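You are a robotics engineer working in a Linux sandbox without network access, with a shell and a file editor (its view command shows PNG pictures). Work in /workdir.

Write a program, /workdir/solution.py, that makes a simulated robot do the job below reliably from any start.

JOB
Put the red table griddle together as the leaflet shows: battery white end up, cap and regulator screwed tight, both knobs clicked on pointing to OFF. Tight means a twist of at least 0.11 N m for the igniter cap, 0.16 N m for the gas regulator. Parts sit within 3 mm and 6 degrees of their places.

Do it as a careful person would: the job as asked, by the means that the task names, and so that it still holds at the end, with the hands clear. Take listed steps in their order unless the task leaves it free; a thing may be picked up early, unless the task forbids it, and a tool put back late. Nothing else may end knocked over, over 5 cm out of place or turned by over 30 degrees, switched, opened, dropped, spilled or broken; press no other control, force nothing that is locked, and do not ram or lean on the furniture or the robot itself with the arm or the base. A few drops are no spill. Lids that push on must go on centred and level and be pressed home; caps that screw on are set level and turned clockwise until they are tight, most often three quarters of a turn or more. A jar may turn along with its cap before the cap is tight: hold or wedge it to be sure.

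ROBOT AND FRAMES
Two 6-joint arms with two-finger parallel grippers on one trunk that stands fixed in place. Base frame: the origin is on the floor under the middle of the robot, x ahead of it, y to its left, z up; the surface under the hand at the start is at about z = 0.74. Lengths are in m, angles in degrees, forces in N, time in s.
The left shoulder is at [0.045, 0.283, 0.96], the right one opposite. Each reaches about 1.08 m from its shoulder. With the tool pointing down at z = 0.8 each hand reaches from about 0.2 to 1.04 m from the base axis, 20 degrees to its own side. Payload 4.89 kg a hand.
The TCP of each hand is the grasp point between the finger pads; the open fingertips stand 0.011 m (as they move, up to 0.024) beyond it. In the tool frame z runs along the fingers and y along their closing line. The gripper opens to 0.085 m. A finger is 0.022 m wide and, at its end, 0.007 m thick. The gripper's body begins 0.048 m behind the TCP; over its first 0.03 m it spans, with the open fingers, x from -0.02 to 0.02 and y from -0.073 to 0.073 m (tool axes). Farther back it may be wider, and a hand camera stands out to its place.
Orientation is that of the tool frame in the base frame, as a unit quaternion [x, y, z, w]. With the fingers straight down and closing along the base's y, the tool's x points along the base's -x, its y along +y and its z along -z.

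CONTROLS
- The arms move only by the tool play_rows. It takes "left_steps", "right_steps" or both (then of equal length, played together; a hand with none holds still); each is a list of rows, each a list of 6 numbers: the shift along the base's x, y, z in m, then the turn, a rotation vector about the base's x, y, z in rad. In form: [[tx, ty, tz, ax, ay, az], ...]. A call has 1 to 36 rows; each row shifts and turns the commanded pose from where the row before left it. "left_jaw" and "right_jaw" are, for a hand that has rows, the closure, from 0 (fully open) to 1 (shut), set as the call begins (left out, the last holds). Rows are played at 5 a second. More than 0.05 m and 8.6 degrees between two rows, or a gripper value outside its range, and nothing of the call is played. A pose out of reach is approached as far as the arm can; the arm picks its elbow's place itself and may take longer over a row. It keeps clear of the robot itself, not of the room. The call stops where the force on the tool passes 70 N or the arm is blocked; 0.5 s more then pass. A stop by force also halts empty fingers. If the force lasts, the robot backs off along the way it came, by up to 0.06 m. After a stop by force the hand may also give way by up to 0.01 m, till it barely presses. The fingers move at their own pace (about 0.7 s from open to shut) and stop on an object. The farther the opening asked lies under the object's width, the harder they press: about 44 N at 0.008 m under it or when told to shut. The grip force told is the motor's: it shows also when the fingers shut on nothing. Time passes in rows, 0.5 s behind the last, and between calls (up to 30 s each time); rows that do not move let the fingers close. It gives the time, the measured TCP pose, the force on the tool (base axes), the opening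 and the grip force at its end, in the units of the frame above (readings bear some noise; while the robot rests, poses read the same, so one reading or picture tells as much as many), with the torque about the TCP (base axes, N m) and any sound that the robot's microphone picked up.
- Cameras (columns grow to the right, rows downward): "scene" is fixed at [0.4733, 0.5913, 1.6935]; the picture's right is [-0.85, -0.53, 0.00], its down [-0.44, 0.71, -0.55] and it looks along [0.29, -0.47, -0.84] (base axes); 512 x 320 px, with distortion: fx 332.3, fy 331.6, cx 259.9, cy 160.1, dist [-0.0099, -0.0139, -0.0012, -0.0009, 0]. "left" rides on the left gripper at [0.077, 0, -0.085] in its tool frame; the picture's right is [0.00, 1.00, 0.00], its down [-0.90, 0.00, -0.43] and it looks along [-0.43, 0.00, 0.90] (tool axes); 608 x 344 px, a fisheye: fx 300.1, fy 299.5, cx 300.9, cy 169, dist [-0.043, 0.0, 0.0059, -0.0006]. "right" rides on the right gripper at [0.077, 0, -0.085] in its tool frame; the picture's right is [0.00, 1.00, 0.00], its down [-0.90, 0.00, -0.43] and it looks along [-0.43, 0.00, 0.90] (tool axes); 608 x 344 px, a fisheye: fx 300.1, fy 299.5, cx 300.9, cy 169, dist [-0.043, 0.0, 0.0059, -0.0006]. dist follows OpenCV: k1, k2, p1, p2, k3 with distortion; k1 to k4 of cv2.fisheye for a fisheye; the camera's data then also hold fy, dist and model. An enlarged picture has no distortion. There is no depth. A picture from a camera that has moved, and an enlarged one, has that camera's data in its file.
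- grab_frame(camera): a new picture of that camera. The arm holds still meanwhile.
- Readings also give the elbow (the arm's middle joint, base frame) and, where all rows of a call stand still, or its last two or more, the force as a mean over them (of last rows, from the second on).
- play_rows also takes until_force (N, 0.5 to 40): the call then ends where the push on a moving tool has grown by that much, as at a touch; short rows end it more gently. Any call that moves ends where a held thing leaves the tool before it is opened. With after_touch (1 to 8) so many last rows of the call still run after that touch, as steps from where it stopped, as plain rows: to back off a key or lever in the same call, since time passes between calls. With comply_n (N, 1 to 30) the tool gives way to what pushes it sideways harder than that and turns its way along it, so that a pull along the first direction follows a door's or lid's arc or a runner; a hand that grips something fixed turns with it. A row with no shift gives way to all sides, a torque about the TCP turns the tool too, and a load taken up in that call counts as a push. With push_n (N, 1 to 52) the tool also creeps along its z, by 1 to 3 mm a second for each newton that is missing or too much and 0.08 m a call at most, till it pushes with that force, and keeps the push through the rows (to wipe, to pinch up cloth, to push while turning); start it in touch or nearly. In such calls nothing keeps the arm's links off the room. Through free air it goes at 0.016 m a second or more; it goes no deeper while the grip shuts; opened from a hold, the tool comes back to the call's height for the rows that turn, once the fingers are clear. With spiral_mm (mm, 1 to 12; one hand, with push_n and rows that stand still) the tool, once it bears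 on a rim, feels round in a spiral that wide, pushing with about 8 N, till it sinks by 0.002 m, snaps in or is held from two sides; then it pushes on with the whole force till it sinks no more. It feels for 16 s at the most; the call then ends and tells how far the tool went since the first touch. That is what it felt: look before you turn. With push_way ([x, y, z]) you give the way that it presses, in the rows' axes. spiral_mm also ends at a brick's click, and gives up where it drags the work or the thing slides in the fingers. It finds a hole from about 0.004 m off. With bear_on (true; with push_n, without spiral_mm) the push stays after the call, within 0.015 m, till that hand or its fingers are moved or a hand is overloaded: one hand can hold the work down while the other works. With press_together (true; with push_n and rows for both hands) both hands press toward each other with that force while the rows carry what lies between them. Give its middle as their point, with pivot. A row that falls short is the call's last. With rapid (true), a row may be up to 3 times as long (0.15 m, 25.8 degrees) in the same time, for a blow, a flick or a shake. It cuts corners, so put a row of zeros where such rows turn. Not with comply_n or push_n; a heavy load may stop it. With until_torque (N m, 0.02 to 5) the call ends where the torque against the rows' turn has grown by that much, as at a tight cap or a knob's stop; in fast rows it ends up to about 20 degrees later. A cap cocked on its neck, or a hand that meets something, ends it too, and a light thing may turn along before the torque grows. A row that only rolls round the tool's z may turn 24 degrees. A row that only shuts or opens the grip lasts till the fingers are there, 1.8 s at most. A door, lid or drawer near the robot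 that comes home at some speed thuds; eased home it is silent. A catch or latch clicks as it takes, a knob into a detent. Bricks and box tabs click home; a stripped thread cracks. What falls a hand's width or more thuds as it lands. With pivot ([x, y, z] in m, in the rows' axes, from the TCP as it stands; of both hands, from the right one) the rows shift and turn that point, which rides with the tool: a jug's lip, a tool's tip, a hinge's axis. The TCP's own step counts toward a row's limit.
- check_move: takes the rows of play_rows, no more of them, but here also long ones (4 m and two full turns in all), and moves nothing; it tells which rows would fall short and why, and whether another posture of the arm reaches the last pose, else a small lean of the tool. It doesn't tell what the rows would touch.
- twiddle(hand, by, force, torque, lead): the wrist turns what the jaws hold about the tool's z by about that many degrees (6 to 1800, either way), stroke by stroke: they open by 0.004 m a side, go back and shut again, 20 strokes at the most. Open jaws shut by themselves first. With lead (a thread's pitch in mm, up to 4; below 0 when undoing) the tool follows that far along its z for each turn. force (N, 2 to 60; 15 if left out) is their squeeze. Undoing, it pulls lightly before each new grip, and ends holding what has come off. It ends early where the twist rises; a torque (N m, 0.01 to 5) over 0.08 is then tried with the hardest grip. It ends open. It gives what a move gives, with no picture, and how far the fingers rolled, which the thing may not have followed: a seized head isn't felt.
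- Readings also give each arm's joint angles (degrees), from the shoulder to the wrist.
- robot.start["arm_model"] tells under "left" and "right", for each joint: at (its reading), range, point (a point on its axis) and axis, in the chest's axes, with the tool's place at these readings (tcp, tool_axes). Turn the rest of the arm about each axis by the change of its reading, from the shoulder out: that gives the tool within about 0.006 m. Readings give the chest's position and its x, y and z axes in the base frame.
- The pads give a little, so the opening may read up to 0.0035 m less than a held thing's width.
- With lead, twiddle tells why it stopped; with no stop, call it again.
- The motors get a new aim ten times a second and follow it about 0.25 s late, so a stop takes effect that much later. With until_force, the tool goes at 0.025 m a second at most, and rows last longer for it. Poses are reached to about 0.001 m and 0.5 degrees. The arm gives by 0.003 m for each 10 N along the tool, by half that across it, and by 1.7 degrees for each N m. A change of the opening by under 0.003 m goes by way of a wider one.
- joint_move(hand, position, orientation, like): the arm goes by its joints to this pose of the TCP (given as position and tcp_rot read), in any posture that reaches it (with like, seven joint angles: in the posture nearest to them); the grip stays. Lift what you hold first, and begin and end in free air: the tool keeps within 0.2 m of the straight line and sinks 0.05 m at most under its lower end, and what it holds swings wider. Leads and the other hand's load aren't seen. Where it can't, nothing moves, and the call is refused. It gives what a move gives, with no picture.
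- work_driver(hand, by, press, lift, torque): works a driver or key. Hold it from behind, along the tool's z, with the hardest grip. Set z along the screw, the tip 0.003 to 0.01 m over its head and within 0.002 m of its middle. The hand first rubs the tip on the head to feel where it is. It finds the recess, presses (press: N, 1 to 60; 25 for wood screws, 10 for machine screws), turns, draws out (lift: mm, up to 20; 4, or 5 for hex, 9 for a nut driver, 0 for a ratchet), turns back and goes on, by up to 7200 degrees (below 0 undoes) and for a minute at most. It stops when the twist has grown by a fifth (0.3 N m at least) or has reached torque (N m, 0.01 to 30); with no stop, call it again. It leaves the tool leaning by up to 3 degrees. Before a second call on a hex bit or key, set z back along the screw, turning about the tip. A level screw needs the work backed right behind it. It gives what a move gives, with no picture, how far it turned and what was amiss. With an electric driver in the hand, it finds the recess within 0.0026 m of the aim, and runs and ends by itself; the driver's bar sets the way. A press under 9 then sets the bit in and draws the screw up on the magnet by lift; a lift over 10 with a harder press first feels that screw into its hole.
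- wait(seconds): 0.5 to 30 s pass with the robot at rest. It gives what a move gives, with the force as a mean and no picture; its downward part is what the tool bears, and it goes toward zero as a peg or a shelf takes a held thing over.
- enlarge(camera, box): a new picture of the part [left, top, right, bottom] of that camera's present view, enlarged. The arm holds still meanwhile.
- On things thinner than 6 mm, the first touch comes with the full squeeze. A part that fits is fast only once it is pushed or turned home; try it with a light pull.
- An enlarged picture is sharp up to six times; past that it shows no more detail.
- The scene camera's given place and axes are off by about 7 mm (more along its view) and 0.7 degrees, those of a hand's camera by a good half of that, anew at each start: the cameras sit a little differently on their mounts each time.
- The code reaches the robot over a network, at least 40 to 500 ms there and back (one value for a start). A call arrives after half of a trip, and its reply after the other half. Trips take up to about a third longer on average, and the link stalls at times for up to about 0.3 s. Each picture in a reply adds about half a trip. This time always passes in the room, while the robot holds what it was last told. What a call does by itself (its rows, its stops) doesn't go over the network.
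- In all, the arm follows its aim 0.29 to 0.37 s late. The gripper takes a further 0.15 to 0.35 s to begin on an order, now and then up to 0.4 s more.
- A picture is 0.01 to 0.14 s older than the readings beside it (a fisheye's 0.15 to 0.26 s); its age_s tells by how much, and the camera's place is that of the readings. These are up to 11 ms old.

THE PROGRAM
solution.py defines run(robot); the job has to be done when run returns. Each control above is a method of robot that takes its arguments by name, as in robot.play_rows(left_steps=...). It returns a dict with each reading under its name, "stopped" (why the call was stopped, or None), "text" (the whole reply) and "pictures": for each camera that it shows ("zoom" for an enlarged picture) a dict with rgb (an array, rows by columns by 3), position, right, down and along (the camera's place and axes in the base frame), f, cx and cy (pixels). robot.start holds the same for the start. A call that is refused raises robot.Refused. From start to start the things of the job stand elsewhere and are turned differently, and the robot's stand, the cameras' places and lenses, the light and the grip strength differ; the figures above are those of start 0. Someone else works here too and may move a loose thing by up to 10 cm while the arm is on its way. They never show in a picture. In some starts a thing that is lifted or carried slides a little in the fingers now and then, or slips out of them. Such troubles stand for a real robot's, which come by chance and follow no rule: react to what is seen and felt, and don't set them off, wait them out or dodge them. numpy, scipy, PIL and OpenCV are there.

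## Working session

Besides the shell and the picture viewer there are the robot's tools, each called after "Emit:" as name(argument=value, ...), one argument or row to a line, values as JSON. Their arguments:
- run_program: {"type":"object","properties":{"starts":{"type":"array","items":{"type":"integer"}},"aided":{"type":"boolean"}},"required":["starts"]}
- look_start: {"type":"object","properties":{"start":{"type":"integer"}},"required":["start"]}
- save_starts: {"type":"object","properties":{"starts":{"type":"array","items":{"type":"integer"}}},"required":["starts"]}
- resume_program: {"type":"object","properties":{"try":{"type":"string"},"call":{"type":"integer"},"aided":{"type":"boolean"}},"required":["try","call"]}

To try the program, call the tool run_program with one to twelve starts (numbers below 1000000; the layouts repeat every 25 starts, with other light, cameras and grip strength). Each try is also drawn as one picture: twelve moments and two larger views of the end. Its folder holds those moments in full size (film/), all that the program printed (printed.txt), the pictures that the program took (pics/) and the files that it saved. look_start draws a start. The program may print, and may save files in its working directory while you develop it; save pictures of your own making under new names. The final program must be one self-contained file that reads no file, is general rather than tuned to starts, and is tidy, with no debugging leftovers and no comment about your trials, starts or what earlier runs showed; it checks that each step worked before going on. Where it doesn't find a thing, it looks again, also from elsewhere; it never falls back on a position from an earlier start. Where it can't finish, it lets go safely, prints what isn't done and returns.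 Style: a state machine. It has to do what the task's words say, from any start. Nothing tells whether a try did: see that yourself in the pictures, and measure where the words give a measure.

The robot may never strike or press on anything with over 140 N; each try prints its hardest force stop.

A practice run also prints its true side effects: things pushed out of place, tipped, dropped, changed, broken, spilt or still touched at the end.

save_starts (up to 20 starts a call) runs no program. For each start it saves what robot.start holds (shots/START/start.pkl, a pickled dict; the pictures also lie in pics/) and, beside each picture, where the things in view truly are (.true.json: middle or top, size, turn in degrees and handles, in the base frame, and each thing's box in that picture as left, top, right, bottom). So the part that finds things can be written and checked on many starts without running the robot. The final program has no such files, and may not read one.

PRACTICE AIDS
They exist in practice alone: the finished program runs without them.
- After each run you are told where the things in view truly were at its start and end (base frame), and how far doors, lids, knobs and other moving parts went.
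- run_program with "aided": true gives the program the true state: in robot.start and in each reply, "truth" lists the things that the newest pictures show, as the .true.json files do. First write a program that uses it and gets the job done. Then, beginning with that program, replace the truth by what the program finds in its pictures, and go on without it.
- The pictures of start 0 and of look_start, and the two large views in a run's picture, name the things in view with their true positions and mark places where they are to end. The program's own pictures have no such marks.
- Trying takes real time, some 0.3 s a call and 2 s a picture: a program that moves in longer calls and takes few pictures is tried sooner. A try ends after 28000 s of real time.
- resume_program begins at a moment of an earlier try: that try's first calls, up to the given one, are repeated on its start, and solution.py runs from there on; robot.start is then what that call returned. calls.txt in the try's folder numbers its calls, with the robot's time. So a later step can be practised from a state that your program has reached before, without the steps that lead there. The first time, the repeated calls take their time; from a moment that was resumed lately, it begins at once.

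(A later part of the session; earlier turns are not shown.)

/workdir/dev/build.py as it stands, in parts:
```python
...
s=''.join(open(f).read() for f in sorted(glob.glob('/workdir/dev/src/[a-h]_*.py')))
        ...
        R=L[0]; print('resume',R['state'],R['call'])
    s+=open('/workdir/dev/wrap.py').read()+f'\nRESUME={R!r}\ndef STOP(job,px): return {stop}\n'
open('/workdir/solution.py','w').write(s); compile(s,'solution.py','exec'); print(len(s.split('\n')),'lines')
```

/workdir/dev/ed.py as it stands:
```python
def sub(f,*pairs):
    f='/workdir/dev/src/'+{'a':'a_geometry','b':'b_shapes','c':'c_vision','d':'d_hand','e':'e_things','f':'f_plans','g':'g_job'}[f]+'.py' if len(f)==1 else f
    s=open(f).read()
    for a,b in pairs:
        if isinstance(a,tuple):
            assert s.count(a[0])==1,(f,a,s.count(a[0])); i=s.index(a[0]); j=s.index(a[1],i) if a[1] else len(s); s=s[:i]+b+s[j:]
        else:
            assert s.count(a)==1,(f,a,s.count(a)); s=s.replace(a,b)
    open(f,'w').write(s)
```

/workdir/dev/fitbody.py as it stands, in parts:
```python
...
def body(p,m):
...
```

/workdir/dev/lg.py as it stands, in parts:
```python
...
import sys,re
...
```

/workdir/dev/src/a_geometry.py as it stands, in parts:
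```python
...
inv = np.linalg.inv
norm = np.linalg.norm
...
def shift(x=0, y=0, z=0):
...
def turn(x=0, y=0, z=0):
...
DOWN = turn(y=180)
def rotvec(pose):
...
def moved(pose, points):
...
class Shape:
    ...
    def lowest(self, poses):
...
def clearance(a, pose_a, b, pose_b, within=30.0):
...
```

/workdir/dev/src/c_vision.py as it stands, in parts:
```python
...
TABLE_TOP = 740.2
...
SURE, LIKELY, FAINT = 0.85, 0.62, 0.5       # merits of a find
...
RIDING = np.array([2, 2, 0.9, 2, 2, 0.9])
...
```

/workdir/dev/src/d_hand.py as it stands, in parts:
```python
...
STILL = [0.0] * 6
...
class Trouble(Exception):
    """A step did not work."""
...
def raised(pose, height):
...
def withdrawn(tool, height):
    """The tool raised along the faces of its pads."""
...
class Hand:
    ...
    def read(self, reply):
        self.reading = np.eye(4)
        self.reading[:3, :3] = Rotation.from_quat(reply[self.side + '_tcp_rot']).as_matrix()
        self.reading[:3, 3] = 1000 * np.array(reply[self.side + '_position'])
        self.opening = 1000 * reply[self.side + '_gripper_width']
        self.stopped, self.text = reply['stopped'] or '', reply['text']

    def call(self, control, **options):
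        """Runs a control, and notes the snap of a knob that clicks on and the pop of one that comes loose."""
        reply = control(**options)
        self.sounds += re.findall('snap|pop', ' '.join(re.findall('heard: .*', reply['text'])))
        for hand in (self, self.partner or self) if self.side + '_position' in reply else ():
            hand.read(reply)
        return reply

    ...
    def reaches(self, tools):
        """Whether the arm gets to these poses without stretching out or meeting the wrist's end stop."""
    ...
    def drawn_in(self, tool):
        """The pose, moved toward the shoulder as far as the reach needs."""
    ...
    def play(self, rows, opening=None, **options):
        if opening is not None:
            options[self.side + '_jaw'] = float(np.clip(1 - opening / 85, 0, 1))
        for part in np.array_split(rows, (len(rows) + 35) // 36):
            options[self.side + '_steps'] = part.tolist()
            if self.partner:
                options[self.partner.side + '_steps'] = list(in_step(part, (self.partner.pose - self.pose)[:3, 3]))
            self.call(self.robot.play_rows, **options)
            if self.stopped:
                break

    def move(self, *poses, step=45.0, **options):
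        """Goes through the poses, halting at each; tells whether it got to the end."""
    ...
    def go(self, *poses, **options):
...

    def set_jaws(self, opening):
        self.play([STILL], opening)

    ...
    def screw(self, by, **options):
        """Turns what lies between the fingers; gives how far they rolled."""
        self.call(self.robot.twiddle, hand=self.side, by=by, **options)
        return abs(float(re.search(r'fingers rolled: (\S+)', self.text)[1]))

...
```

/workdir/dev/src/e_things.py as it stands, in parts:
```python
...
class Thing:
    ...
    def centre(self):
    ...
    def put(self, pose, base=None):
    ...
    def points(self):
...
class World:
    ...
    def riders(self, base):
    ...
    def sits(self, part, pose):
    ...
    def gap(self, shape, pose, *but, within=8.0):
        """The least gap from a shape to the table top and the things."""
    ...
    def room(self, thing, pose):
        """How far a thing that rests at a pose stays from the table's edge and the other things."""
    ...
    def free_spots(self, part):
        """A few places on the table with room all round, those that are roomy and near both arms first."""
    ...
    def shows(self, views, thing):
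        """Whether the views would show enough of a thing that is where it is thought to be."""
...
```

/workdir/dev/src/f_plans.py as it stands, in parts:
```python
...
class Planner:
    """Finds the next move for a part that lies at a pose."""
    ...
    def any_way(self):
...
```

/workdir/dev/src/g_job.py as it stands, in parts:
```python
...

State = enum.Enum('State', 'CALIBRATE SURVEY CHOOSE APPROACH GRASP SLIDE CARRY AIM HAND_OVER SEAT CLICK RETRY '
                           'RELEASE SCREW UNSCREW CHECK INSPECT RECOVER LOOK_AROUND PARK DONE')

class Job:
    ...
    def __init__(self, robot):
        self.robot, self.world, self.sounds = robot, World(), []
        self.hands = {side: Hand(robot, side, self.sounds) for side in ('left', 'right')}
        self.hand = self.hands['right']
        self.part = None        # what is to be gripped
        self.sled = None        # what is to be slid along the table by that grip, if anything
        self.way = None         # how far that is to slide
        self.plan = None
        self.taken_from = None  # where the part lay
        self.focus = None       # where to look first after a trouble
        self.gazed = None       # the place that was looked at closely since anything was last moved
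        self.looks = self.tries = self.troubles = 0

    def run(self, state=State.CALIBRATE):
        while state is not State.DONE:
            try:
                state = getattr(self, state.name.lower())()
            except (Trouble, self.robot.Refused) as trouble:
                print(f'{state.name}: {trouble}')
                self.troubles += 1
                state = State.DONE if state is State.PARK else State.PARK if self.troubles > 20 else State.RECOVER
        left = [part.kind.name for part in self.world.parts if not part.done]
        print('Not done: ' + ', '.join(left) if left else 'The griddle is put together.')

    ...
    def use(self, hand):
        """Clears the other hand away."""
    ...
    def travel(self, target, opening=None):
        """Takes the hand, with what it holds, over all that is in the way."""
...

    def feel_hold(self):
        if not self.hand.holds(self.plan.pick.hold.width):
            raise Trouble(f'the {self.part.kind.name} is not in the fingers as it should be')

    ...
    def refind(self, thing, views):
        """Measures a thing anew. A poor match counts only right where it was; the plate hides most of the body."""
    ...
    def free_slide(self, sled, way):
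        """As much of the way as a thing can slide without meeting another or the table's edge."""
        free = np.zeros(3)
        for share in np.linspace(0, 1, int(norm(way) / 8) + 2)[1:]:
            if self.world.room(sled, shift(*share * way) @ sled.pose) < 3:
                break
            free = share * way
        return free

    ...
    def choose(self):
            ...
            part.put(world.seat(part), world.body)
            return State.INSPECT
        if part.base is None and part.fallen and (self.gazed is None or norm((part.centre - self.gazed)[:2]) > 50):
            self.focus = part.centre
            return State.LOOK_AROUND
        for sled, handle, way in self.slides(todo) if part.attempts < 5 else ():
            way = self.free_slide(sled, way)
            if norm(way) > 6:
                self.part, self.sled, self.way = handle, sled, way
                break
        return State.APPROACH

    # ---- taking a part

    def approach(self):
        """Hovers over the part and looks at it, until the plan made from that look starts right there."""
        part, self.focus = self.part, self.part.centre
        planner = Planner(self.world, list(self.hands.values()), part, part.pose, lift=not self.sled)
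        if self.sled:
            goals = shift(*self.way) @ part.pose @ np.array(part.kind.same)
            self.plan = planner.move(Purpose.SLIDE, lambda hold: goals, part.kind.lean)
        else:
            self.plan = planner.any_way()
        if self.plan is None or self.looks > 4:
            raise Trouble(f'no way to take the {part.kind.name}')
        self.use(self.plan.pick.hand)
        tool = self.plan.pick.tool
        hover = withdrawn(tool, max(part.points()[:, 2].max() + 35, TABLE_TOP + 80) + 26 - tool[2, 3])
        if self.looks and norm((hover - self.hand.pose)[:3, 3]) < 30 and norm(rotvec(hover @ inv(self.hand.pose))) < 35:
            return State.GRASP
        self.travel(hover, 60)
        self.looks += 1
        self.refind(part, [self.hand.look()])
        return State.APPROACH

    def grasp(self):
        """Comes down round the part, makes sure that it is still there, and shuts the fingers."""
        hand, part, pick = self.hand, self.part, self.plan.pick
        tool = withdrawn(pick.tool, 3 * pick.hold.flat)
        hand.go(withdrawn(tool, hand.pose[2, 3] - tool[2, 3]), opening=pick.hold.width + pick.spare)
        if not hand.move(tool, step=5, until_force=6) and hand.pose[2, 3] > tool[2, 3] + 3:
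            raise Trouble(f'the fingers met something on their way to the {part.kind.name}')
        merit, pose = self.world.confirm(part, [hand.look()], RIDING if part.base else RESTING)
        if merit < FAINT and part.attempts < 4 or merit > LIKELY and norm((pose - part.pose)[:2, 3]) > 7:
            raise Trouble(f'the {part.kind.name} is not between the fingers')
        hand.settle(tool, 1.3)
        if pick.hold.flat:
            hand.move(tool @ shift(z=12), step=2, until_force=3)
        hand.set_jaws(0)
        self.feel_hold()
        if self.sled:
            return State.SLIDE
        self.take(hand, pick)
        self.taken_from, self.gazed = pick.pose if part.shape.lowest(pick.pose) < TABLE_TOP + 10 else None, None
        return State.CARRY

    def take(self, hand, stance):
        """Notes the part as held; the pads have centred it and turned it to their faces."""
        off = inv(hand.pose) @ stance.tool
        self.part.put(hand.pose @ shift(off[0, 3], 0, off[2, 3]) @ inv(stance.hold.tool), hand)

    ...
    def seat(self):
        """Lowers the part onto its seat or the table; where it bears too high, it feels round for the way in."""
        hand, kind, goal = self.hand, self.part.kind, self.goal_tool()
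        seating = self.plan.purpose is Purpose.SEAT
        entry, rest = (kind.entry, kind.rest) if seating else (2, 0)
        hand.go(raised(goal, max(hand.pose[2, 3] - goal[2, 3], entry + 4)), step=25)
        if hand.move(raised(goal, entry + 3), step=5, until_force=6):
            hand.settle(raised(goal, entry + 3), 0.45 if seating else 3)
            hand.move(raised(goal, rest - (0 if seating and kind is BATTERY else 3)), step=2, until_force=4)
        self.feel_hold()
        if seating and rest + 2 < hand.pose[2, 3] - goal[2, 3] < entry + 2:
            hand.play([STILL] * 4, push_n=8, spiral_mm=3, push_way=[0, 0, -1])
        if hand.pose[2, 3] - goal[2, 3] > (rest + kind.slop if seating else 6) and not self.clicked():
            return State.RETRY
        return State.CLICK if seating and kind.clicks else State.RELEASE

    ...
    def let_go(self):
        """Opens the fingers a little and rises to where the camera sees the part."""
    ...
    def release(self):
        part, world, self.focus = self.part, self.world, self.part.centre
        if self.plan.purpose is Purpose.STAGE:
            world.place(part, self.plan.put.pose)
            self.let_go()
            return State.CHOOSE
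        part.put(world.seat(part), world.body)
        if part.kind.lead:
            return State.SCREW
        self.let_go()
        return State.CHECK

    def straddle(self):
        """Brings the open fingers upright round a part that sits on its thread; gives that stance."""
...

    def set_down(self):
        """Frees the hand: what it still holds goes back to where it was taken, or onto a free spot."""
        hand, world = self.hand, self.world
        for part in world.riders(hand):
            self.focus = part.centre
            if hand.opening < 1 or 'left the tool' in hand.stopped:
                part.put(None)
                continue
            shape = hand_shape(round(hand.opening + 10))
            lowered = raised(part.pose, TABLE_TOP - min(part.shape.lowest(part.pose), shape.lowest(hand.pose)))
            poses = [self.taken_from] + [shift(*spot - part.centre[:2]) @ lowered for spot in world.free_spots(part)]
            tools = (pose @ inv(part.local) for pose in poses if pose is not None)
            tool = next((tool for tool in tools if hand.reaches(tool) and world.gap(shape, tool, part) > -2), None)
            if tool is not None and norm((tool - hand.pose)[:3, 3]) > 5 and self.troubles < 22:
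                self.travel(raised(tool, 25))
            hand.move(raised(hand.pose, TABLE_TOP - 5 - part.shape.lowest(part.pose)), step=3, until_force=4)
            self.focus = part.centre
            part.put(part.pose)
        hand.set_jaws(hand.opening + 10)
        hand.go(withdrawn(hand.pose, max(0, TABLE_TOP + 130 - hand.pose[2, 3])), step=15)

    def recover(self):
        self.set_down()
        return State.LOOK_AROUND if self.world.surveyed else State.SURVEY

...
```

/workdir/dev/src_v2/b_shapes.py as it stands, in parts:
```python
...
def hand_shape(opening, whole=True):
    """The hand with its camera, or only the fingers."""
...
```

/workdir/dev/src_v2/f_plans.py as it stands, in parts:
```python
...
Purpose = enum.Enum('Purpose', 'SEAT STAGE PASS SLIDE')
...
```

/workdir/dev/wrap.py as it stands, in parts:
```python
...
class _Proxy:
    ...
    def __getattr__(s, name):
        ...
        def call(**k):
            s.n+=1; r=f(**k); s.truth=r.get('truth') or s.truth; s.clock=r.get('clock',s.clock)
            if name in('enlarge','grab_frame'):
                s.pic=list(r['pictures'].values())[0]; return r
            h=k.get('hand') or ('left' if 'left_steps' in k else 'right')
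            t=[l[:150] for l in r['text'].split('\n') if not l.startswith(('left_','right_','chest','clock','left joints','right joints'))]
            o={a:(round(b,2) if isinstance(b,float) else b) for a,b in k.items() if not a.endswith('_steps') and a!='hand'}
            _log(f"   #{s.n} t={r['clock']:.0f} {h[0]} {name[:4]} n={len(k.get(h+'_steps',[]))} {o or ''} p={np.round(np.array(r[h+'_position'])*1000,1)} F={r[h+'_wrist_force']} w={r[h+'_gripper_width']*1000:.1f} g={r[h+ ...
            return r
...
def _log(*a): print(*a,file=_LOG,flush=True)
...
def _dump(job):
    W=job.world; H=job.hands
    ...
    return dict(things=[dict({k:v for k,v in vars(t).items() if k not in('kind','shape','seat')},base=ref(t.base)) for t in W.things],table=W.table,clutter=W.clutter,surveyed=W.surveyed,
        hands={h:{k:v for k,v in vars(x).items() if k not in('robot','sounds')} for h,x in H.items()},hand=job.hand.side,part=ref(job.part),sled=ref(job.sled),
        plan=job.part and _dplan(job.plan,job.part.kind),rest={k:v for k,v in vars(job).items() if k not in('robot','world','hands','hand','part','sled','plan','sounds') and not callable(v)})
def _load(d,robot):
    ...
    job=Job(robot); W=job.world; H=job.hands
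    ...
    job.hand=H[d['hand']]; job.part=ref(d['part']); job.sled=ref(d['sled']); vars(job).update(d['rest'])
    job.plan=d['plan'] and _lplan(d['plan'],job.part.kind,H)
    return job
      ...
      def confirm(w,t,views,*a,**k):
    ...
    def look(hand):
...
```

```bash
cd /workdir/dev; cat > /tmp/e7.py <<'EOF'
import sys; sys.path.insert(0,'/workdir/dev')
from ed import sub
sub('d',
("""        for hand in (self, self.partner or self) if self.side + '_position' in reply else ():
            hand.read(reply)
""",""),
("        self.stopped, self.text = reply['stopped'] or '', reply['text']\n","""        self.stopped, self.text = reply['stopped'] or '', reply['text']
        if self.partner:
            self.partner.read(reply)
"""),
("            self.call(self.robot.play_rows, **options)","            self.read(self.call(self.robot.play_rows, **options))"),
("self.call(self.robot.twiddle, hand=self.side, by=by, **options)","self.read(self.call(self.robot.twiddle, hand=self.side, by=by, **options))"),
("    def set_jaws(",'''    def feel_round(self):
        """Bears down on what is held and moves it in a small spiral, so that it finds its way in."""
        if self.partner:
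            spiral = np.array([moved(turn(z=30 * i), (0.4 + 0.06 * i, 0, 0)) * (0 < i < 35) for i in range(36)])
            self.play(np.c_[np.diff(spiral, axis=0) / 1000, np.zeros((35, 3))], push_n=4, push_way=[0, 0, -1])
        else:
            self.play([STILL] * 4, push_n=8, spiral_mm=3, push_way=[0, 0, -1])

    def set_jaws('''))
sub('g',
("""'CALIBRATE SURVEY CHOOSE APPROACH GRASP SLIDE CARRY AIM HAND_OVER SEAT CLICK RETRY '
                           'RELEASE""","""'CALIBRATE SURVEY CHOOSE OVERVIEW APPROACH GRASP JOIN SLIDE CARRY AIM HAND_OVER SEAT '
                           'CLICK RETRY RELEASE"""),
("        self.part = None        #","        self.helper = None      # the other hand, while it holds the part too\n        self.part = None        #"),
("        self.looks = self.tries = self.troubles = 0\n","        self.looks = self.tries = self.troubles = 0\n        self.doubts = True      # whether anything may have jolted the parts in their seats\n"),
("                self.troubles += 1\n","                self.troubles, self.doubts = self.troubles + 1, True\n"),
("    def feel_hold(self):",'''    def back_off(self):
        """Opens the fingers a little and rises clear of the table's things."""
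        hand = self.hand
        hand.set_jaws(hand.opening + 10)
        hand.go(hand.drawn_in(withdrawn(hand.pose, max(25, TABLE_TOP + 130 - hand.pose[2, 3]))), step=15)

    def dismiss(self):
        """The helping hand, if there is one, lets go and clears away."""
        if self.helper:
            hand, self.hand, self.helper = self.hand, self.helper, None
            hand.partner = self.hand.partner = None
            try:
                self.back_off()
                self.travel(self.hand.home)
            finally:
                self.hand = hand

    def feel_hold(self):'''),
("""                self.part, self.sled, self.way = handle, sled, way
                break
        return State.APPROACH
""",'''                self.part, self.sled, self.way = handle, sled, way
                return State.APPROACH
        return State.OVERVIEW if part.kind.heavy else State.APPROACH

    def overview(self):
        """Before the plate covers them, looks once more whether the parts that lie loose in their seats are there."""
        world, views = self.world, []
        self.use(self.hands['left'])
        for y in (-70, 70):
            self.travel(self.hand.drawn_in(world.body.pose @ shift(0, y, 240) @ DOWN), 85)
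            views.append(self.hand.look())
        self.refind(world.body, views)
        for part in world.riders(world.body) if self.doubts else ():
            if not part.kind.clicks and not part.kind.lead and world.shows(views, part):
                merit, pose = world.confirm(part, views, RIDING)
                part.done = merit > FAINT and world.sits(part, pose)
        self.doubts = False
        return State.APPROACH if all(part.done for part in world.parts[:-1]) else State.CHOOSE
'''),
(("    def approach(self):","    def grasp(self):"),'''    def planner(self, part, lift=True):
        return Planner(self.world, list(self.hands.values()), part, part.pose, lift)

    def slide_plan(self, handle, way):
        goals = shift(*way) @ handle.pose @ np.array(handle.kind.same)
        return self.planner(handle, lift=False).move(Purpose.SLIDE, lambda hold: goals, handle.kind.lean)

    def make_room(self):
        """Chooses the shortest slide of the plate or the body after which there is a way to take the part."""
        world, part = self.world, self.part
        sleds = [sled for sled in (world.parts[-1], world.body) if sled.base is None and not sled.fallen
                 and (sled is part or clearance(sled.shape, sled.pose, part.shape, part.pose, 60) < 60)]
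        for length, sled, yaw in itertools.product((25, 50, 90), sleds, range(0, 360, 45)):
            way, start = moved(turn(z=yaw), (length, 0, 0)), sled.pose
            if norm(self.free_slide(sled, way) - way) < 1 and self.slide_plan(sled, way):
                sled.put(shift(*way) @ start)
                helps = self.planner(part).any_way()
                sled.put(start)
                if helps:
                    self.part, self.sled, self.way, self.looks = sled, sled, way, 0
                    return True
        return False

    def hover(self):
        tool = self.plan.pick.tool
        return withdrawn(tool, max(self.part.points()[:, 2].max() + 35, TABLE_TOP + 80) + 26 - tool[2, 3])

    def look_from_above(self):
        self.travel(self.hand.drawn_in(self.hover()), 60)
        self.looks += 1
        self.refind(self.part, [self.hand.look()])

    def approach(self):
        """Hovers over the part and looks at it, until the plan made from that look starts right there."""
        part, self.focus = self.part, self.part.centre
        self.plan = self.slide_plan(part, self.way) if self.sled else self.planner(part).any_way()
        if self.plan is None and not self.sled and self.make_room():
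            return State.APPROACH
        if self.plan is None or self.looks > 4:
            raise Trouble(f'no way to take the {part.kind.name}')
        self.use(self.plan.pick.hand)
        hover, here = self.hover(), self.hand.pose
        if self.looks and norm((hover - here)[:3, 3]) < 30 and norm(rotvec(hover @ inv(here))) < 35:
            return State.GRASP
        self.look_from_above()
        return State.APPROACH

'''),
("        hand.go(withdrawn(tool, hand.pose[2, 3] - tool[2, 3]), opening=","        hand.go(hand.drawn_in(withdrawn(tool, hand.pose[2, 3] - tool[2, 3])), opening="),
("""            return State.SLIDE
        self.take(hand, pick)
""","""            return State.SLIDE
        if self.plan.purpose is Purpose.BRACE:
            return State.JOIN
        self.take(hand, pick)
        hand.partner = self.helper
"""),
("    def take(self, hand, stance):",'''    def join(self):
        """While one hand keeps its hold, the other comes over the part's far side."""
        self.helper, self.plan = self.hand, self.plan.then
        self.hand = self.plan.pick.hand
        self.look_from_above()
        self.plan.pick.pose = self.part.pose
        return State.GRASP

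    def take(self, hand, stance):'''),
("            hand.play([STILL] * 4, push_n=8, spiral_mm=3, push_way=[0, 0, -1])\n","            hand.feel_round()\n"),
("""        if part.kind.lead:
            return State.SCREW
        self.let_go()
        return State.CHECK
""","""        if part.kind.lead:
            return State.SCREW
        self.dismiss()
        self.let_go()
        return State.CHECK
"""),
(("    def set_down(self):","    def recover(self):"),'''    def resting_tool(self, part):
        """The tool's pose with the held part back where it was taken, or else on a free spot; None if there is none."""
        hand, shape = self.hand, hand_shape(round(self.hand.opening + 10))
        lowered = raised(part.pose, TABLE_TOP - min(part.shape.lowest(part.pose), shape.lowest(hand.pose)))
        spots = [shift(*spot - part.centre[:2]) @ lowered for spot in self.world.free_spots(part)]
        tools = (pose @ inv(part.local) for pose in [self.taken_from] + spots * (not part.kind.heavy) if pose is not None)
        return next((tool for tool in tools if hand.reaches(tool) and self.world.gap(shape, tool, part) > -2), None)

    def set_down(self):
        """Frees the hands; what they still hold is lowered till it bears."""
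        for part in self.world.riders(self.hand):
            self.focus, lost = part.centre, 'left the tool' in self.hand.stopped
            hands = sorted({self.hand, self.helper or self.hand}, key=attrgetter('opening'))
            if lost or hands[0].opening < 1:
                part.put(None)
                if self.helper:
                    self.helper, self.hand = hands
                    self.dismiss()
                    if self.hand.opening > 1:
                        self.hand.move(raised(self.hand.pose, TABLE_TOP + 45 - self.hand.pose[2, 3]), step=3, until_force=5)
                continue
            hand, tool = self.hand, self.resting_tool(part)
            if tool is not None and norm((tool - hand.pose)[:3, 3]) > 5 and self.troubles < 22:
                self.travel(raised(tool, 25))
            hand.move(raised(hand.pose, TABLE_TOP - 5 - part.shape.lowest(part.pose)), step=3, until_force=4)
            self.focus = part.centre
            part.put(part.pose)
        self.dismiss()
        self.back_off()

'''),
("""        free = np.zeros(3)
""","""        free, least = np.zeros(3), min(3, self.world.room(sled, sled.pose) - 0.5)
"""),
("@ sled.pose) < 3:","@ sled.pose) < least:"),
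)
sub('/workdir/dev/wrap.py',
("if k not in('robot','sounds')} for h,x in H.items()},hand=job.hand.side,","if k not in('robot','sounds','partner')} for h,x in H.items()},helper=job.helper and job.helper.side,partner=bool(job.hand.partner),hand=job.hand.side,"),
("'plan','sounds')","'plan','sounds','helper')"),
("    job.plan=d['plan'] and","    job.helper=H.get(d.get('helper')); job.hand.partner=job.helper if d.get('partner') else None\n    job.plan=d['plan'] and"),
("""            _log(f"   #{s.n} t=""","""            if 'left_steps' in k and 'right_steps' in k: t.append(f"R p={np.round(np.array(r['right_position'])*1000,1)} F={r['right_wrist_force']} w={r['right_gripper_width']*1000:.1f}")
            _log(f"   #{s.n} t="""))
EOF
python /tmp/e7.py; python build.py dev "" 023_start4 244 CHOOSE; python lg.py 023_start6 140 172 | grep -v -E 'plan' | cut -c1-170;  python lg.py 023_start6 238 258 | cut -c1-170
```

```text
resume CHOOSE 244
2104 lines
 #140 r n=10 {uf6} p=[668.5 117.2 828.4] w=34.4 g=34.7
 #141 r n=1 p=[668.6 116.5 829.1] w=34.4 g=34.3
 #142 r n=1 p=[669.7 117. 829.2] w=34.4 g=34.6
 #143 r n=10 {uf4} p=[669.8 117. 814.4] w=34.4 g=34.6 [heard: snap "row 10: the force on the tool changed by as much as was asked; the commanded pose now lies on the rows
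CLICK #143 knob
RELEASE #143 knob
 #144 r n=1 jaw44 p=[670. 117.2 814.7] w=44.5 [heard: pop]
 #145 r n=2 p=[670.1 117.2 839.1] w=44.5
 #146 r n=1 jaw60 p=[670.3 117.1 867.] w=60.7
CHECK #146 knob
 #147 look r
 confirm body m=0.78 d=[-0.4 0.2 -0.1 0 0 0.] at [804. 78. 740.] 0.6s
 confirm knob m=0.76 d=[0.8 0 0.2 -1.8 -1.8 -0.] at [671. 118. 788.] 0.2s
INSPECT #147 knob
 #148 r n=12 jaw85 p=[661.4 162.1 900.4] w=85.2
 #149 look r
 #150 r n=15 jaw85 p=[714.4 117.4 901.4] w=85.2
 #151 look r
 #152 r n=15 jaw85 p=[661.6 71.5 900.3] w=85.2
 #153 look r
 confirm body m=0.86 d=[0.2 0.2 -0.2 0 0. 0.1] at [805. 78. 740.] 0.7s
 confirm knob m=0.82 d=[-0.2 0.3 -0.8 -0.3 0.1 -0.5] at [671. 119. 787.] 1.5s
!!! TROUBLE the knob does not sit in its place
RECOVER #153 knob
 #154 r n=1 jaw85 p=[661.6 71.9 900.4] w=85.2
 #155 r n=1 p=[661.6 71.9 900.4] w=85.2
LOOK_AROUND #155 knob
 #156 r n=4 jaw85 p=[680.9 72.8 900.9] w=85.2
 #157 look r
 #158 r n=15 jaw85 p=[709.5 136.5 901.5] w=85.2
 #159 look r
 #160 r n=15 jaw85 p=[643.4 154.2 901.1] w=85.2
 #161 look r
 confirm body m=0.86 d=[0.1 -0.2 -0.1 0 0 0.] at [805. 78. 740.] 0.7s
 confirm guard block m=0.72 d=[0.5 0.9 0 0. 0 0.] at [987. 404. 740.] 1.2s
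 huntT knob m=0.35 at [673. 120. 809.] up [0. 0 -1.] 4.9s
 hunt knob m=0.41 at [859. -254. 750.] up [0. 0 1.] 2.8s
 huntT knob m=0.58 at [703. -276. 755.] up [-0.37 -0.31 -0.88] 13.8s
 huntT knob m=0.50 at [851. 197. 794.] up [-0.97 -0.07 0.23] 10.8s
 huntT knob m=0.53 at [703. -274. 756.] up [-0.34 0.36 0.87] 9.0s
CHOOSE #161 knob
APPROACH #161 knob
 #162 r n=18 p=[617.7 -401.8 1041.1] w=85.2
 #163 l n=8 jaw60 p=[670.8 118.2 870.1] w=60.0
 #164 look l
 confirm knob m=0.84 d=[1.4 -1.9 0 0 0 3.2] at [672. 116. 788.] 0.3s
APPROACH #164 knob
GRASP #164 knob
 #165 l n=1 jaw56 p=[671.4 117.8 870.3] w=56.1
 #166 l n=12 {uf6} p=[671.1 116.5 812.7] w=56.1
 #167 look l
 confirm knob m=0.63 d=[0.6 -0.7 0 0 0 -0.1] at [672. 116. 788.] 0.3s
 #168 l n=1 jaw0 p=[671.1 116.5 812.9] w=34.7 g=34.3
CARRY #168 knob
 #169 l n=4 p=[670.2 118. 847.1] w=34.7 g=34.4
AIM #169 knob
 #170 look l
 confirm body m=0.89 d=[-1. -2.4 0.1 0 0 -0.] at [804. 75. 740.] 0.2s
 confirm knob m=0.85 d=[-1.3 0.3 1.7 0 0 0.] at [669. 117. 823.] 0.2s
SEAT #170 knob
 #171 l n=1 p=[671.3 117.4 846.8] w=34.7 g=34.7
 #172 l n=5 {uf6} p=[671. 116.1 826.6] w=34.7 g=34.4
 #238 l n=1 p=[808.2 -68.8 902.5] w=2.7 g=29.8
 #239 l n=8 {uf6} p=[807.5 -68.5 865.8] w=2.7 g=29.6
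 #240 l n=1 p=[807.7 -69.6 864.6] w=2.7 g=29.0
 #241 l n=1 p=[807.6 -68.6 866.2] w=2.7 g=29.5
 #242 l n=17 {uf4} p=[807.2 -68.4 842.1] w=2.7 g=29.9 ["row 16: the force on the tool changed by as much as was asked; the commanded pose now lies on the rows line as far
 #243 l n=4 {push_n: 8 spiral_mm: 3 } p=[807.5 -66.9 841.9] w=3.1 g=29.9 [the left tool went since the first touch: [0.0006 0.0014 -0.0003] row 4: it sank and bears again
RELEASE #243 short guard
 #244 l n=1 jaw13 p=[807.7 -66.6 841.7] w=12.6
 #245 l n=2 p=[808.2 -66.7 856.1] w=12.6
 #246 l n=1 jaw60 p=[808.3 -66.5 883.7] w=59.7
CHECK #246 short guard
 #247 look l
 confirm body m=0.92 d=[0.2 -0.2 0 0. 0 -0.1] at [804. 76. 740.] 0.3s
 confirm short guard m=0.87 d=[0. 0.4 0 1.6 2.2 -0.] at [806. -70. 774.] 0.2s
CHOOSE #247 short guard
APPROACH #247 short guard slide guard block
 #248 l n=15 jaw60 p=[873.4 395.3 860.6] w=59.7
 #249 look l
 confirm guard block m=0.88 d=[-0.2 -0.8 -0.1 0 0. -0.] at [913. 397. 740.] 0.2s
 confirm short guard m=0.95 d=[-0.7 -0.5 0.1 1.6 6.4 0.2] at [872. 394. 746.] 0.2s
 plan SLIDE [l w3+20 c1.2 lean0 hd-86 at[873. 395. 809.]] -> [l w3+9 c1.2 lean0 hd-86 at[946. 400. 809.]] 0.8s
APPROACH #249 short guard slide guard block
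!!! TROUBLE no way to take the short guard
 plan none 0.1s
RECOVER #249 short guard slide guard block
 #250 l n=1 jaw70 p=[873.5 394.7 860.5] w=69.5
 #251 l n=1 p=[873.7 394.6 869.9] w=69.5
LOOK_AROUND #251 short guard slide guard block
 #252 l n=6 jaw85 p=[849.2 357.4 899.7] w=85.0
 #253 look l
 #254 l n=15 jaw85 p=[916.3 376.1 899.5] w=85.0
 #255 look l
 #256 l n=15 jaw85 p=[885.9 437.1 899.9] w=85.0
 #257 look l
 confirm cooking plate m=0.82 d=[-0.2 -0.1 0.1 0 0 0.1] at [738. 430. 740.] 1.2s
 confirm guard block m=0.94 d=[0 0.8 -0.1 0 0 0.1] at [913. 398. 740.] 0.5s
CHOOSE #257 short guard slide guard block
APPROACH #257 short guard slide guard block
!!! TROUBLE no way to take the short guard
RECOVER #257 short guard slide guard block
 #258 l n=1 jaw85 p=[885.9 436.7 899.9] w=85.0
```

Emit:
resume_program(
  try="023_start4",
  call=244,
  aided=true,
)

```text
start 4: the program ran to its end; ended at 2317 s after 537 calls; force stops 0; side effects: none; picture: runs/024_start4/film.png
truly, at the start (base frame, m): table griddle body middle [0.779, 0.079, 0.781], turned -87.0 degrees; burner tube middle [0.804, -0.118, 0.749], turned -94.0 degrees; burner tube middle [0.74, -0.182, 0.749], turned -90.0 degrees; igniter battery middle [0.94, -0.173, 0.771], turned -90.0 degrees; short wind guard middle [0.92, 0.435, 0.772], turned -106.0 degrees; short wind guard middle [0.958, 0.424, 0.772], turned -106.0 degrees; long wind guard middle [0.996, 0.413, 0.772], turned -106.0 degrees; drip cup middle [0.976, -0.279, 0.76], turned -109.0 degrees; small cooking plate middle [0.748, 0.407, 0.759], turned -89.0 degrees; control knob middle [0.674, -0.261, 0.75], turned -69.0 degrees; control knob middle [0.735, -0.33, 0.75], turned -85.0 degrees; igniter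 cap middle [0.872, -0.171, 0.75], turned -69.0 degrees; gas regulator middle [0.897, -0.312, 0.765], turned -97.0 degrees
truly, at the end (base frame, m): table griddle body middle [0.779, 0.078, 0.781], turned -87.0 degrees; burner tube middle [0.787, 0.139, 0.783], turned -87.0 degrees; burner tube middle [0.794, 0.019, 0.783], turned -87.0 degrees; igniter battery middle [0.652, 0.181, 0.781], turned -84.0 degrees; short wind guard middle [0.783, 0.225, 0.8], turned -177.0 degrees; short wind guard middle [0.799, -0.066, 0.8], turned -177.0 degrees; long wind guard middle [0.884, 0.119, 0.8], turned 93.0 degrees; drip cup middle [0.914, -0.017, 0.786], turned -88.0 degrees; small cooking plate middle [0.753, 0.414, 0.759], turned -87.0 degrees; control knob middle [0.655, 0.115, 0.798], turned -87.0 degrees; control knob middle [0.66, 0.029, 0.799], turned -89.0 degrees; igniter cap middle [0.652, 0.182, 0.798], turned -98.0 degrees; gas regulator middle [0.663, -0.038, 0.815], turned -97.0 degrees; orange napkin middle [0.725, -0.641, 0.746]; guard block middle [0.955, 0.426, 0.75], turned -106.0 degrees
# 245 OVERVIEW: the right hand fell short: out of reach
# 264 INSPECT: the drip cup does not sit in its place
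# 298 INSPECT: the drip cup does not sit in its place
# 313 GRASP: the drip cup is not in the fingers as it should be
# 315 RECOVER: the right hand fell short: out of reach
# 329 GRASP: the body is not between the fingers
# 394 AIM: the body is not where it was
# 427 AIM: the body is not where it was
# 461 AIM: the body is not where it was
# 495 AIM: the body is not where it was
# 530 AIM: the body is not where it was
# 564 AIM: the body is not where it was
# 597 AIM: the body is not where it was
# 631 AIM: the body is not where it was
# 664 AIM: the body is not where it was
# 697 AIM: the body is not where it was
# 731 AIM: the body is not where it was
# 764 AIM: the body is not where it was
Not done: cooking plate
clock 2316.7 calls 781 cpu 565
```

```bash
cd /workdir/dev; ls ../runs | tail -3; python lg.py 024_start4 244 266 | cut -c1-190; echo ...; python lg.py 024_start4 372 400 | cut -c1-230
```

```text
023_start6
023_start7
024_start4
CHOOSE #244 drip cup
OVERVIEW #244 cooking plate
 #245 r n=13 p=[620.6 -387.5 1014.5] w=60.6
!!! TROUBLE the right hand fell short: out of reach
RECOVER #245 cooking plate
 #246 r n=1 jaw71 p=[619.8 -387.2 1014.6] w=71.2
 #247 r n=2 p=[618.3 -386.7 1039.9] w=71.2
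LOOK_AROUND #247 cooking plate
 #248 r n=18 jaw85 p=[862.5 7.1 898.8] w=85.3
 #249 look r
 #250 r n=15 jaw85 p=[917.4 -14.4 907.6] w=85.3
 #251 look r
 #252 r n=15 jaw85 p=[900.6 -71.9 897.9] w=85.3
 #253 look r
 confirm body m=0.88 d=[0 0.1 -0.3 0 -0.1 -0.2] at [791. 78. 740.] 0.7s
 confirm battery holder m=0.94 d=[0.1 0.1 -0.1 0 0 -1.3] at [941. -175. 740.] 0.4s
CHOOSE #253 cooking plate
OVERVIEW #253 cooking plate
 #254 r n=11 p=[618.2 -398.4 1041.] w=85.3
 #255 l n=10 jaw85 p=[790.3 5.9 978.2] w=85.4
 #256 look l
 #257 l n=4 jaw85 p=[790. 149.1 978.1] w=85.4
 #258 look l
 confirm body m=0.87 d=[-1.4 0.8 -0.2 0 0 -0.] at [790. 79. 740.] 0.6s
 confirm burner tube m=0.83 d=[-0.1 0.6 -0.4 0 0 0.1] at [787. 139. 773.] 0.3s
 confirm burner tube m=0.85 d=[0.2 -0.5 -0.4 -0.2 -0.1 -0.2] at [793. 18. 773.] 0.4s
 confirm long guard m=0.94 d=[-0.1 -0.2 -0.1 -0.1 -0.2 -0.] at [883. 119. 773.] 0.3s
 confirm short guard m=0.84 d=[0.1 -0.5 0 0.7 0.2 -0.3] at [798. -67. 774.] 0.3s
 confirm short guard m=0.72 d=[0 0.1 0 -0.2 0.8 0.2] at [782. 224. 773.] 0.3s
 confirm drip cup m=0.43 d=[-0.9 -0.2 -0.1 -4.2 -1.5 0.1] at [912. -17. 764.] 0.3s
CHOOSE #258 cooking plate
INSPECT #258 drip cup
 #259 l n=18 jaw85 p=[875.7 24.9 897.7] w=85.4
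 #260 look l
 #261 l n=15 jaw85 p=[915.8 21.6 902.7] w=85.4
 #262 look l
 #263 l n=15 jaw85 p=[887.5 -41.9 901.7] w=85.4
 #264 look l
 confirm body m=0.77 d=[-0.1 0.4 0.8 0 -0.1 -0.] at [790. 79. 740.] 2.9s
 confirm drip cup m=0.72 d=[0.4 0.9 -16.5 -1.5 -1.1 0.2] at [913. -16. 749.] 1.7s
!!! TROUBLE the drip cup does not sit in its place
RECOVER #264 drip cup
 #265 l n=1 jaw85 p=[887.6 -41.8 901.9] w=85.4
 #266 l n=2 p=[883.2 -43.2 927.4] w=85.4
LOOK_AROUND #266 drip cup
...
 #372 l n=15 jaw85 p=[893. 33.5 896.7] w=85.1
 #373 look l
 confirm body m=0.85 d=[0.4 0.8 0.3 0 0. -0.] at [790. 79. 740.] 2.2s
 confirm drip cup m=0.78 d=[-0.6 -0.4 0.3 -0.3 2.4 -1.3] at [912. -17. 766.] 1.6s
CHOOSE #373 drip cup
OVERVIEW #373 cooking plate
 #374 l n=14 jaw85 p=[792.9 10.2 981.1] w=85.1
 #375 look l
 #376 l n=4 jaw85 p=[787.5 148.8 979.8] w=85.1
 #377 look l
 confirm body m=0.87 d=[-0.2 -0.5 -0.2 0 0. 0.] at [790. 79. 740.] 0.7s
 confirm burner tube m=0.85 d=[-0.1 0.2 0.5 -0.7 0.2 0.1] at [786. 139. 774.] 0.5s
 confirm burner tube m=0.84 d=[0.2 0.1 0.3 2.7 -0.1 -0.2] at [793. 19. 774.] 0.4s
 confirm long guard m=0.91 d=[-0.3 -0.6 -0.1 0 -0.3 0.2] at [883. 118. 774.] 0.4s
 confirm short guard m=0.82 d=[-0.1 -0.2 0 -0.1 0.9 -0.1] at [797. -67. 774.] 0.4s
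 confirm short guard m=0.74 d=[0. 0.1 0 -0.9 -0.2 0.] at [782. 224. 774.] 0.4s
 confirm drip cup m=0.88 d=[0.6 0.1 0.2 1.1 0.6 0.] at [913. -17. 765.] 0.4s
APPROACH #377 cooking plate
 #378 l n=7 p=[620.7 398.9 1039.7] w=85.1
 #379 r n=18 jaw60 p=[704.7 271.1 844.9] w=60.1
 #380 look r
 confirm cooking plate m=0.83 d=[-0.4 -1.4 0 0 0 0.1] at [735. 405. 739.] 0.7s
 plan BRACE [r w3+20 c4.7 lean23 hd1 at[706. 269. 787.]] -> [r w3+9 c1.8 lean23 hd3 at[764. -59. 858.]] then SEAT [l w3+20 c1.6 lean0 hd1 at[758. 544. 784.]] -> [l w3+9 c0.4 lean0 hd3 at[808. 216. 855.]] 2.2s
APPROACH #380 cooking plate
 plan BRACE [r w3+20 c4.9 lean23 hd1 at[706. 268. 787.]] -> [r w3+9 c1.8 lean23 hd3 at[764. -59. 858.]] then SEAT [l w3+20 c1.6 lean0 hd1 at[757. 542. 784.]] -> [l w3+9 c0.4 lean0 hd3 at[808. 216. 855.]] 1.1s
GRASP #380 cooking plate
 #381 r n=1 jaw23 p=[705.2 269.3 845.1] w=23.2
 #382 r n=12 {uf6} p=[706. 267.8 787.1] w=22.8
 #383 look r
 confirm cooking plate m=0.63 d=[0.2 0.4 0 0. 0 -0.] at [735. 406. 739.] 0.7s
 #384 r n=1 p=[704.2 269.4 787.] w=23.2
 #385 r n=1 jaw0 p=[704.2 269.5 787.] w=3.8 g=16.6
JOIN #385 cooking plate
 #386 l n=7 jaw60 p=[758.4 544.9 846.2] w=60.4
 #387 look l
 confirm cooking plate m=0.96 d=[0.9 0 0 0. 0 0.2] at [736. 405. 739.] 0.2s
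GRASP #387 cooking plate
 #388 l n=1 jaw23 p=[758.2 543. 845.8] w=23.2
 #389 l n=13 {uf6} p=[757.2 541.4 783.9] w=23.2
 #390 look l
 confirm cooking plate m=0.82 d=[0.3 0.1 0 0. 0 -0.2] at [737. 405. 739.] 0.7s
 #391 l n=1 p=[757.5 542.3 784.2] w=23.2
 #392 l n=1 jaw0 p=[757.4 542.6 784.3] w=3.4 g=16.4
CARRY #392 cooking plate
 #393 l n=20 p=[807.9 217.7 901.] F=[-2 -0 -3] w=3.4 g=16.7 [R p=[760.7 -57.3 903.9] F=[2 -2 -2] w=3.8]
AIM #393 cooking plate
 #394 look l
 confirm body m=0.00 d=[0.4 -1.3 0 0 0 0.2] at [790. 78. 740.] 1.1s
!!! TROUBLE the body is not where it was
RECOVER #394 cooking plate
 #395 l n=14 p=[757.1 542.7 895.5] F=[-2 5 -4] w=3.4 g=16.2 [R p=[704.9 269.1 898.8] F=[-0 -5 -2] w=3.8]
 #396 l n=19 {uf4} p=[757.1 541.3 838.8] F=[-1 2 -3] w=3.4 g=15.8 [R p=[704.8 267.4 843.3] F=[1 -2 -3] w=3.8]
 #397 l n=19 {uf4} p=[758.3 542. 784.7] F=[-2 1 -4] w=3.4 g=16.5 ["row 19: the force on the tool changed by as much as was asked; the commanded pose now lies on the rows line as far along as t" R p=[705.2 268.2 787.9] F=[0 -2 -2] 
 #398 r n=1 jaw14 p=[704.7 268.4 787.8] w=14.0
 #399 r n=6 p=[705.8 268.6 872.6] w=14.0
 #400 r n=18 p=[617.9 -398.1 1038.2] w=14.0
```

```bash
cd /workdir/dev; python vl.py 024_start4 256 262 264 377 390 394; python lg.py 024_start4 266 372 | grep -E 'TROUBLE|hunt|plan|confirm drip|^[A-Z]' | cut -c1-150 | head -70
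```

```text
LOOK_AROUND #266 drip cup
 huntT drip cup m=0.57 at [909. -20. 771.] up [0.4 0.9 0.17] 7.2s
 hunt drip cup m=0.68 at [975. -282. 760.] up [0 0 1.] 3.5s
 huntT drip cup m=0.77 at [975. -280. 760.] up [0. 0 1.] 16.6s
 huntT drip cup m=0.75 at [975. -282. 760.] up [0. 0 -1.] 11.3s
 huntT drip cup m=0.77 at [975. -281. 760.] up [0 0 1.] 9.8s
CHOOSE #272 drip cup
APPROACH #272 drip cup
 confirm drip cup m=0.77 d=[-0.2 -1.1 0 0 0. -2.6] at [976. -280. 739.] 0.2s
 plan SEAT [r w3+20 c1.0 lean8 hd-16 at[966. -304. 791.]] -> [r w3+9 c0.7 lean8 hd3 at[911. -41. 817.]] 0.7s
APPROACH #275 drip cup
 plan SEAT [r w3+20 c1.1 lean8 hd-18 at[966. -302. 791.]] -> [r w3+9 c0.7 lean8 hd3 at[911. -41. 817.]] 0.1s
GRASP #275 drip cup
 confirm drip cup m=0.73 d=[-1.5 0.1 0 0. 0 -0.6] at [977. -280. 739.] 0.2s
CARRY #280 drip cup
AIM #281 drip cup
 confirm drip cup m=0.81 d=[1.9 -0.1 -1.3 0 -0.3 0.2] at [915. -17. 836.] 0.1s
SEAT #282 drip cup
RELEASE #288 drip cup
CHECK #291 drip cup
 confirm drip cup m=0.59 d=[0.4 -0.6 0 0.2 0.4 0.] at [914. -18. 766.] 0.2s
INSPECT #292 drip cup
 confirm drip cup m=0.78 d=[-3.9 1.6 6.1 -0.7 17.7 -0.4] at [910. -17. 771.] 0.8s
!!! TROUBLE the drip cup does not sit in its place
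RECOVER #298 drip cup
LOOK_AROUND #300 drip cup
 huntT drip cup m=0.63 at [925. -10. 779.] up [0.21 0.16 0.97] 6.1s
CHOOSE #306 drip cup
APPROACH #306 drip cup
 confirm drip cup m=0.59 d=[-0.1 -0.2 0.1 0.3 0.3 1.5] at [929. -7. 759.] 0.3s
 plan STAGE [r w3+20 c3.4 lean15 hd3 at[918. 10. 811.]] -> [r w3+9 c0.0 lean0 hd15 at[709. -181. 789.]] 1.5s
APPROACH #308 drip cup
 plan STAGE [r w3+20 c3.8 lean15 hd5 at[917. 9. 811.]] -> [r w3+9 c0.0 lean0 hd15 at[709. -181. 789.]] 1.1s
GRASP #308 drip cup
 confirm drip cup m=0.52 d=[-0.2 -0.2 0.1 0.3 0.2 1.4] at [929. -7. 759.] 0.3s
!!! TROUBLE the drip cup is not in the fingers as it should be
RECOVER #313 drip cup
!!! TROUBLE the right hand fell short: out of reach
RECOVER #315 drip cup
LOOK_AROUND #317 drip cup
 huntT drip cup m=0.66 at [913. -17. 785.] up [0 1. -0.] 6.2s
CHOOSE #323 drip cup
APPROACH #323 drip cup
 plan none 6.3s
APPROACH #323 body slide body
 plan SLIDE [l w3+20 c1.2 lean0 hd-87 at[703. 73. 818.]] -> [l w3+9 c2.9 lean0 hd-87 at[685. 56. 818.]] 0.7s
APPROACH #326 body slide body
 plan SLIDE [l w3+20 c1.2 lean0 hd-87 at[701. 74. 818.]] -> [l w3+9 c2.9 lean0 hd-87 at[684. 56. 818.]] 0.1s
GRASP #326 body slide body
!!! TROUBLE the body is not between the fingers
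RECOVER #329 body slide body
LOOK_AROUND #331 body slide body
 hunt cooking plate m=0.59 at [746. 408. 759.] up [0. 0 1.] 8.6s
 huntT cooking plate m=0.62 at [747. 408. 759.] up [0. 0 1.] 38.4s
 huntT cooking plate m=0.62 at [747. 408. 759.] up [0. 0 1.] 26.7s
 huntT cooking plate m=0.43 at [728. 349. 759.] up [0 0 -1.] 25.3s
SURVEY #337 body slide body
 hunt cooking plate m=0.93 at [746. 407. 759.] up [0 0 1.] 7.3s
 hunt cooking plate m=0.33 at [1275. -321. 759.] up [0 0 1.] 4.9s
CHOOSE #349 body slide body
LOOK_AROUND #349 drip cup
 huntT drip cup m=0.65 at [913. -17. 785.] up [0. 0 1.] 6.6s
 hunt guard block m=0.41 at [954. 425. 750.] up [0 0 1.] 8.5s
SURVEY #355 drip cup
 hunt guard block m=0.98 at [953. 425. 750.] up [0 0 1.] 8.5s
CHOOSE #367 drip cup
INSPECT #367 drip cup
```

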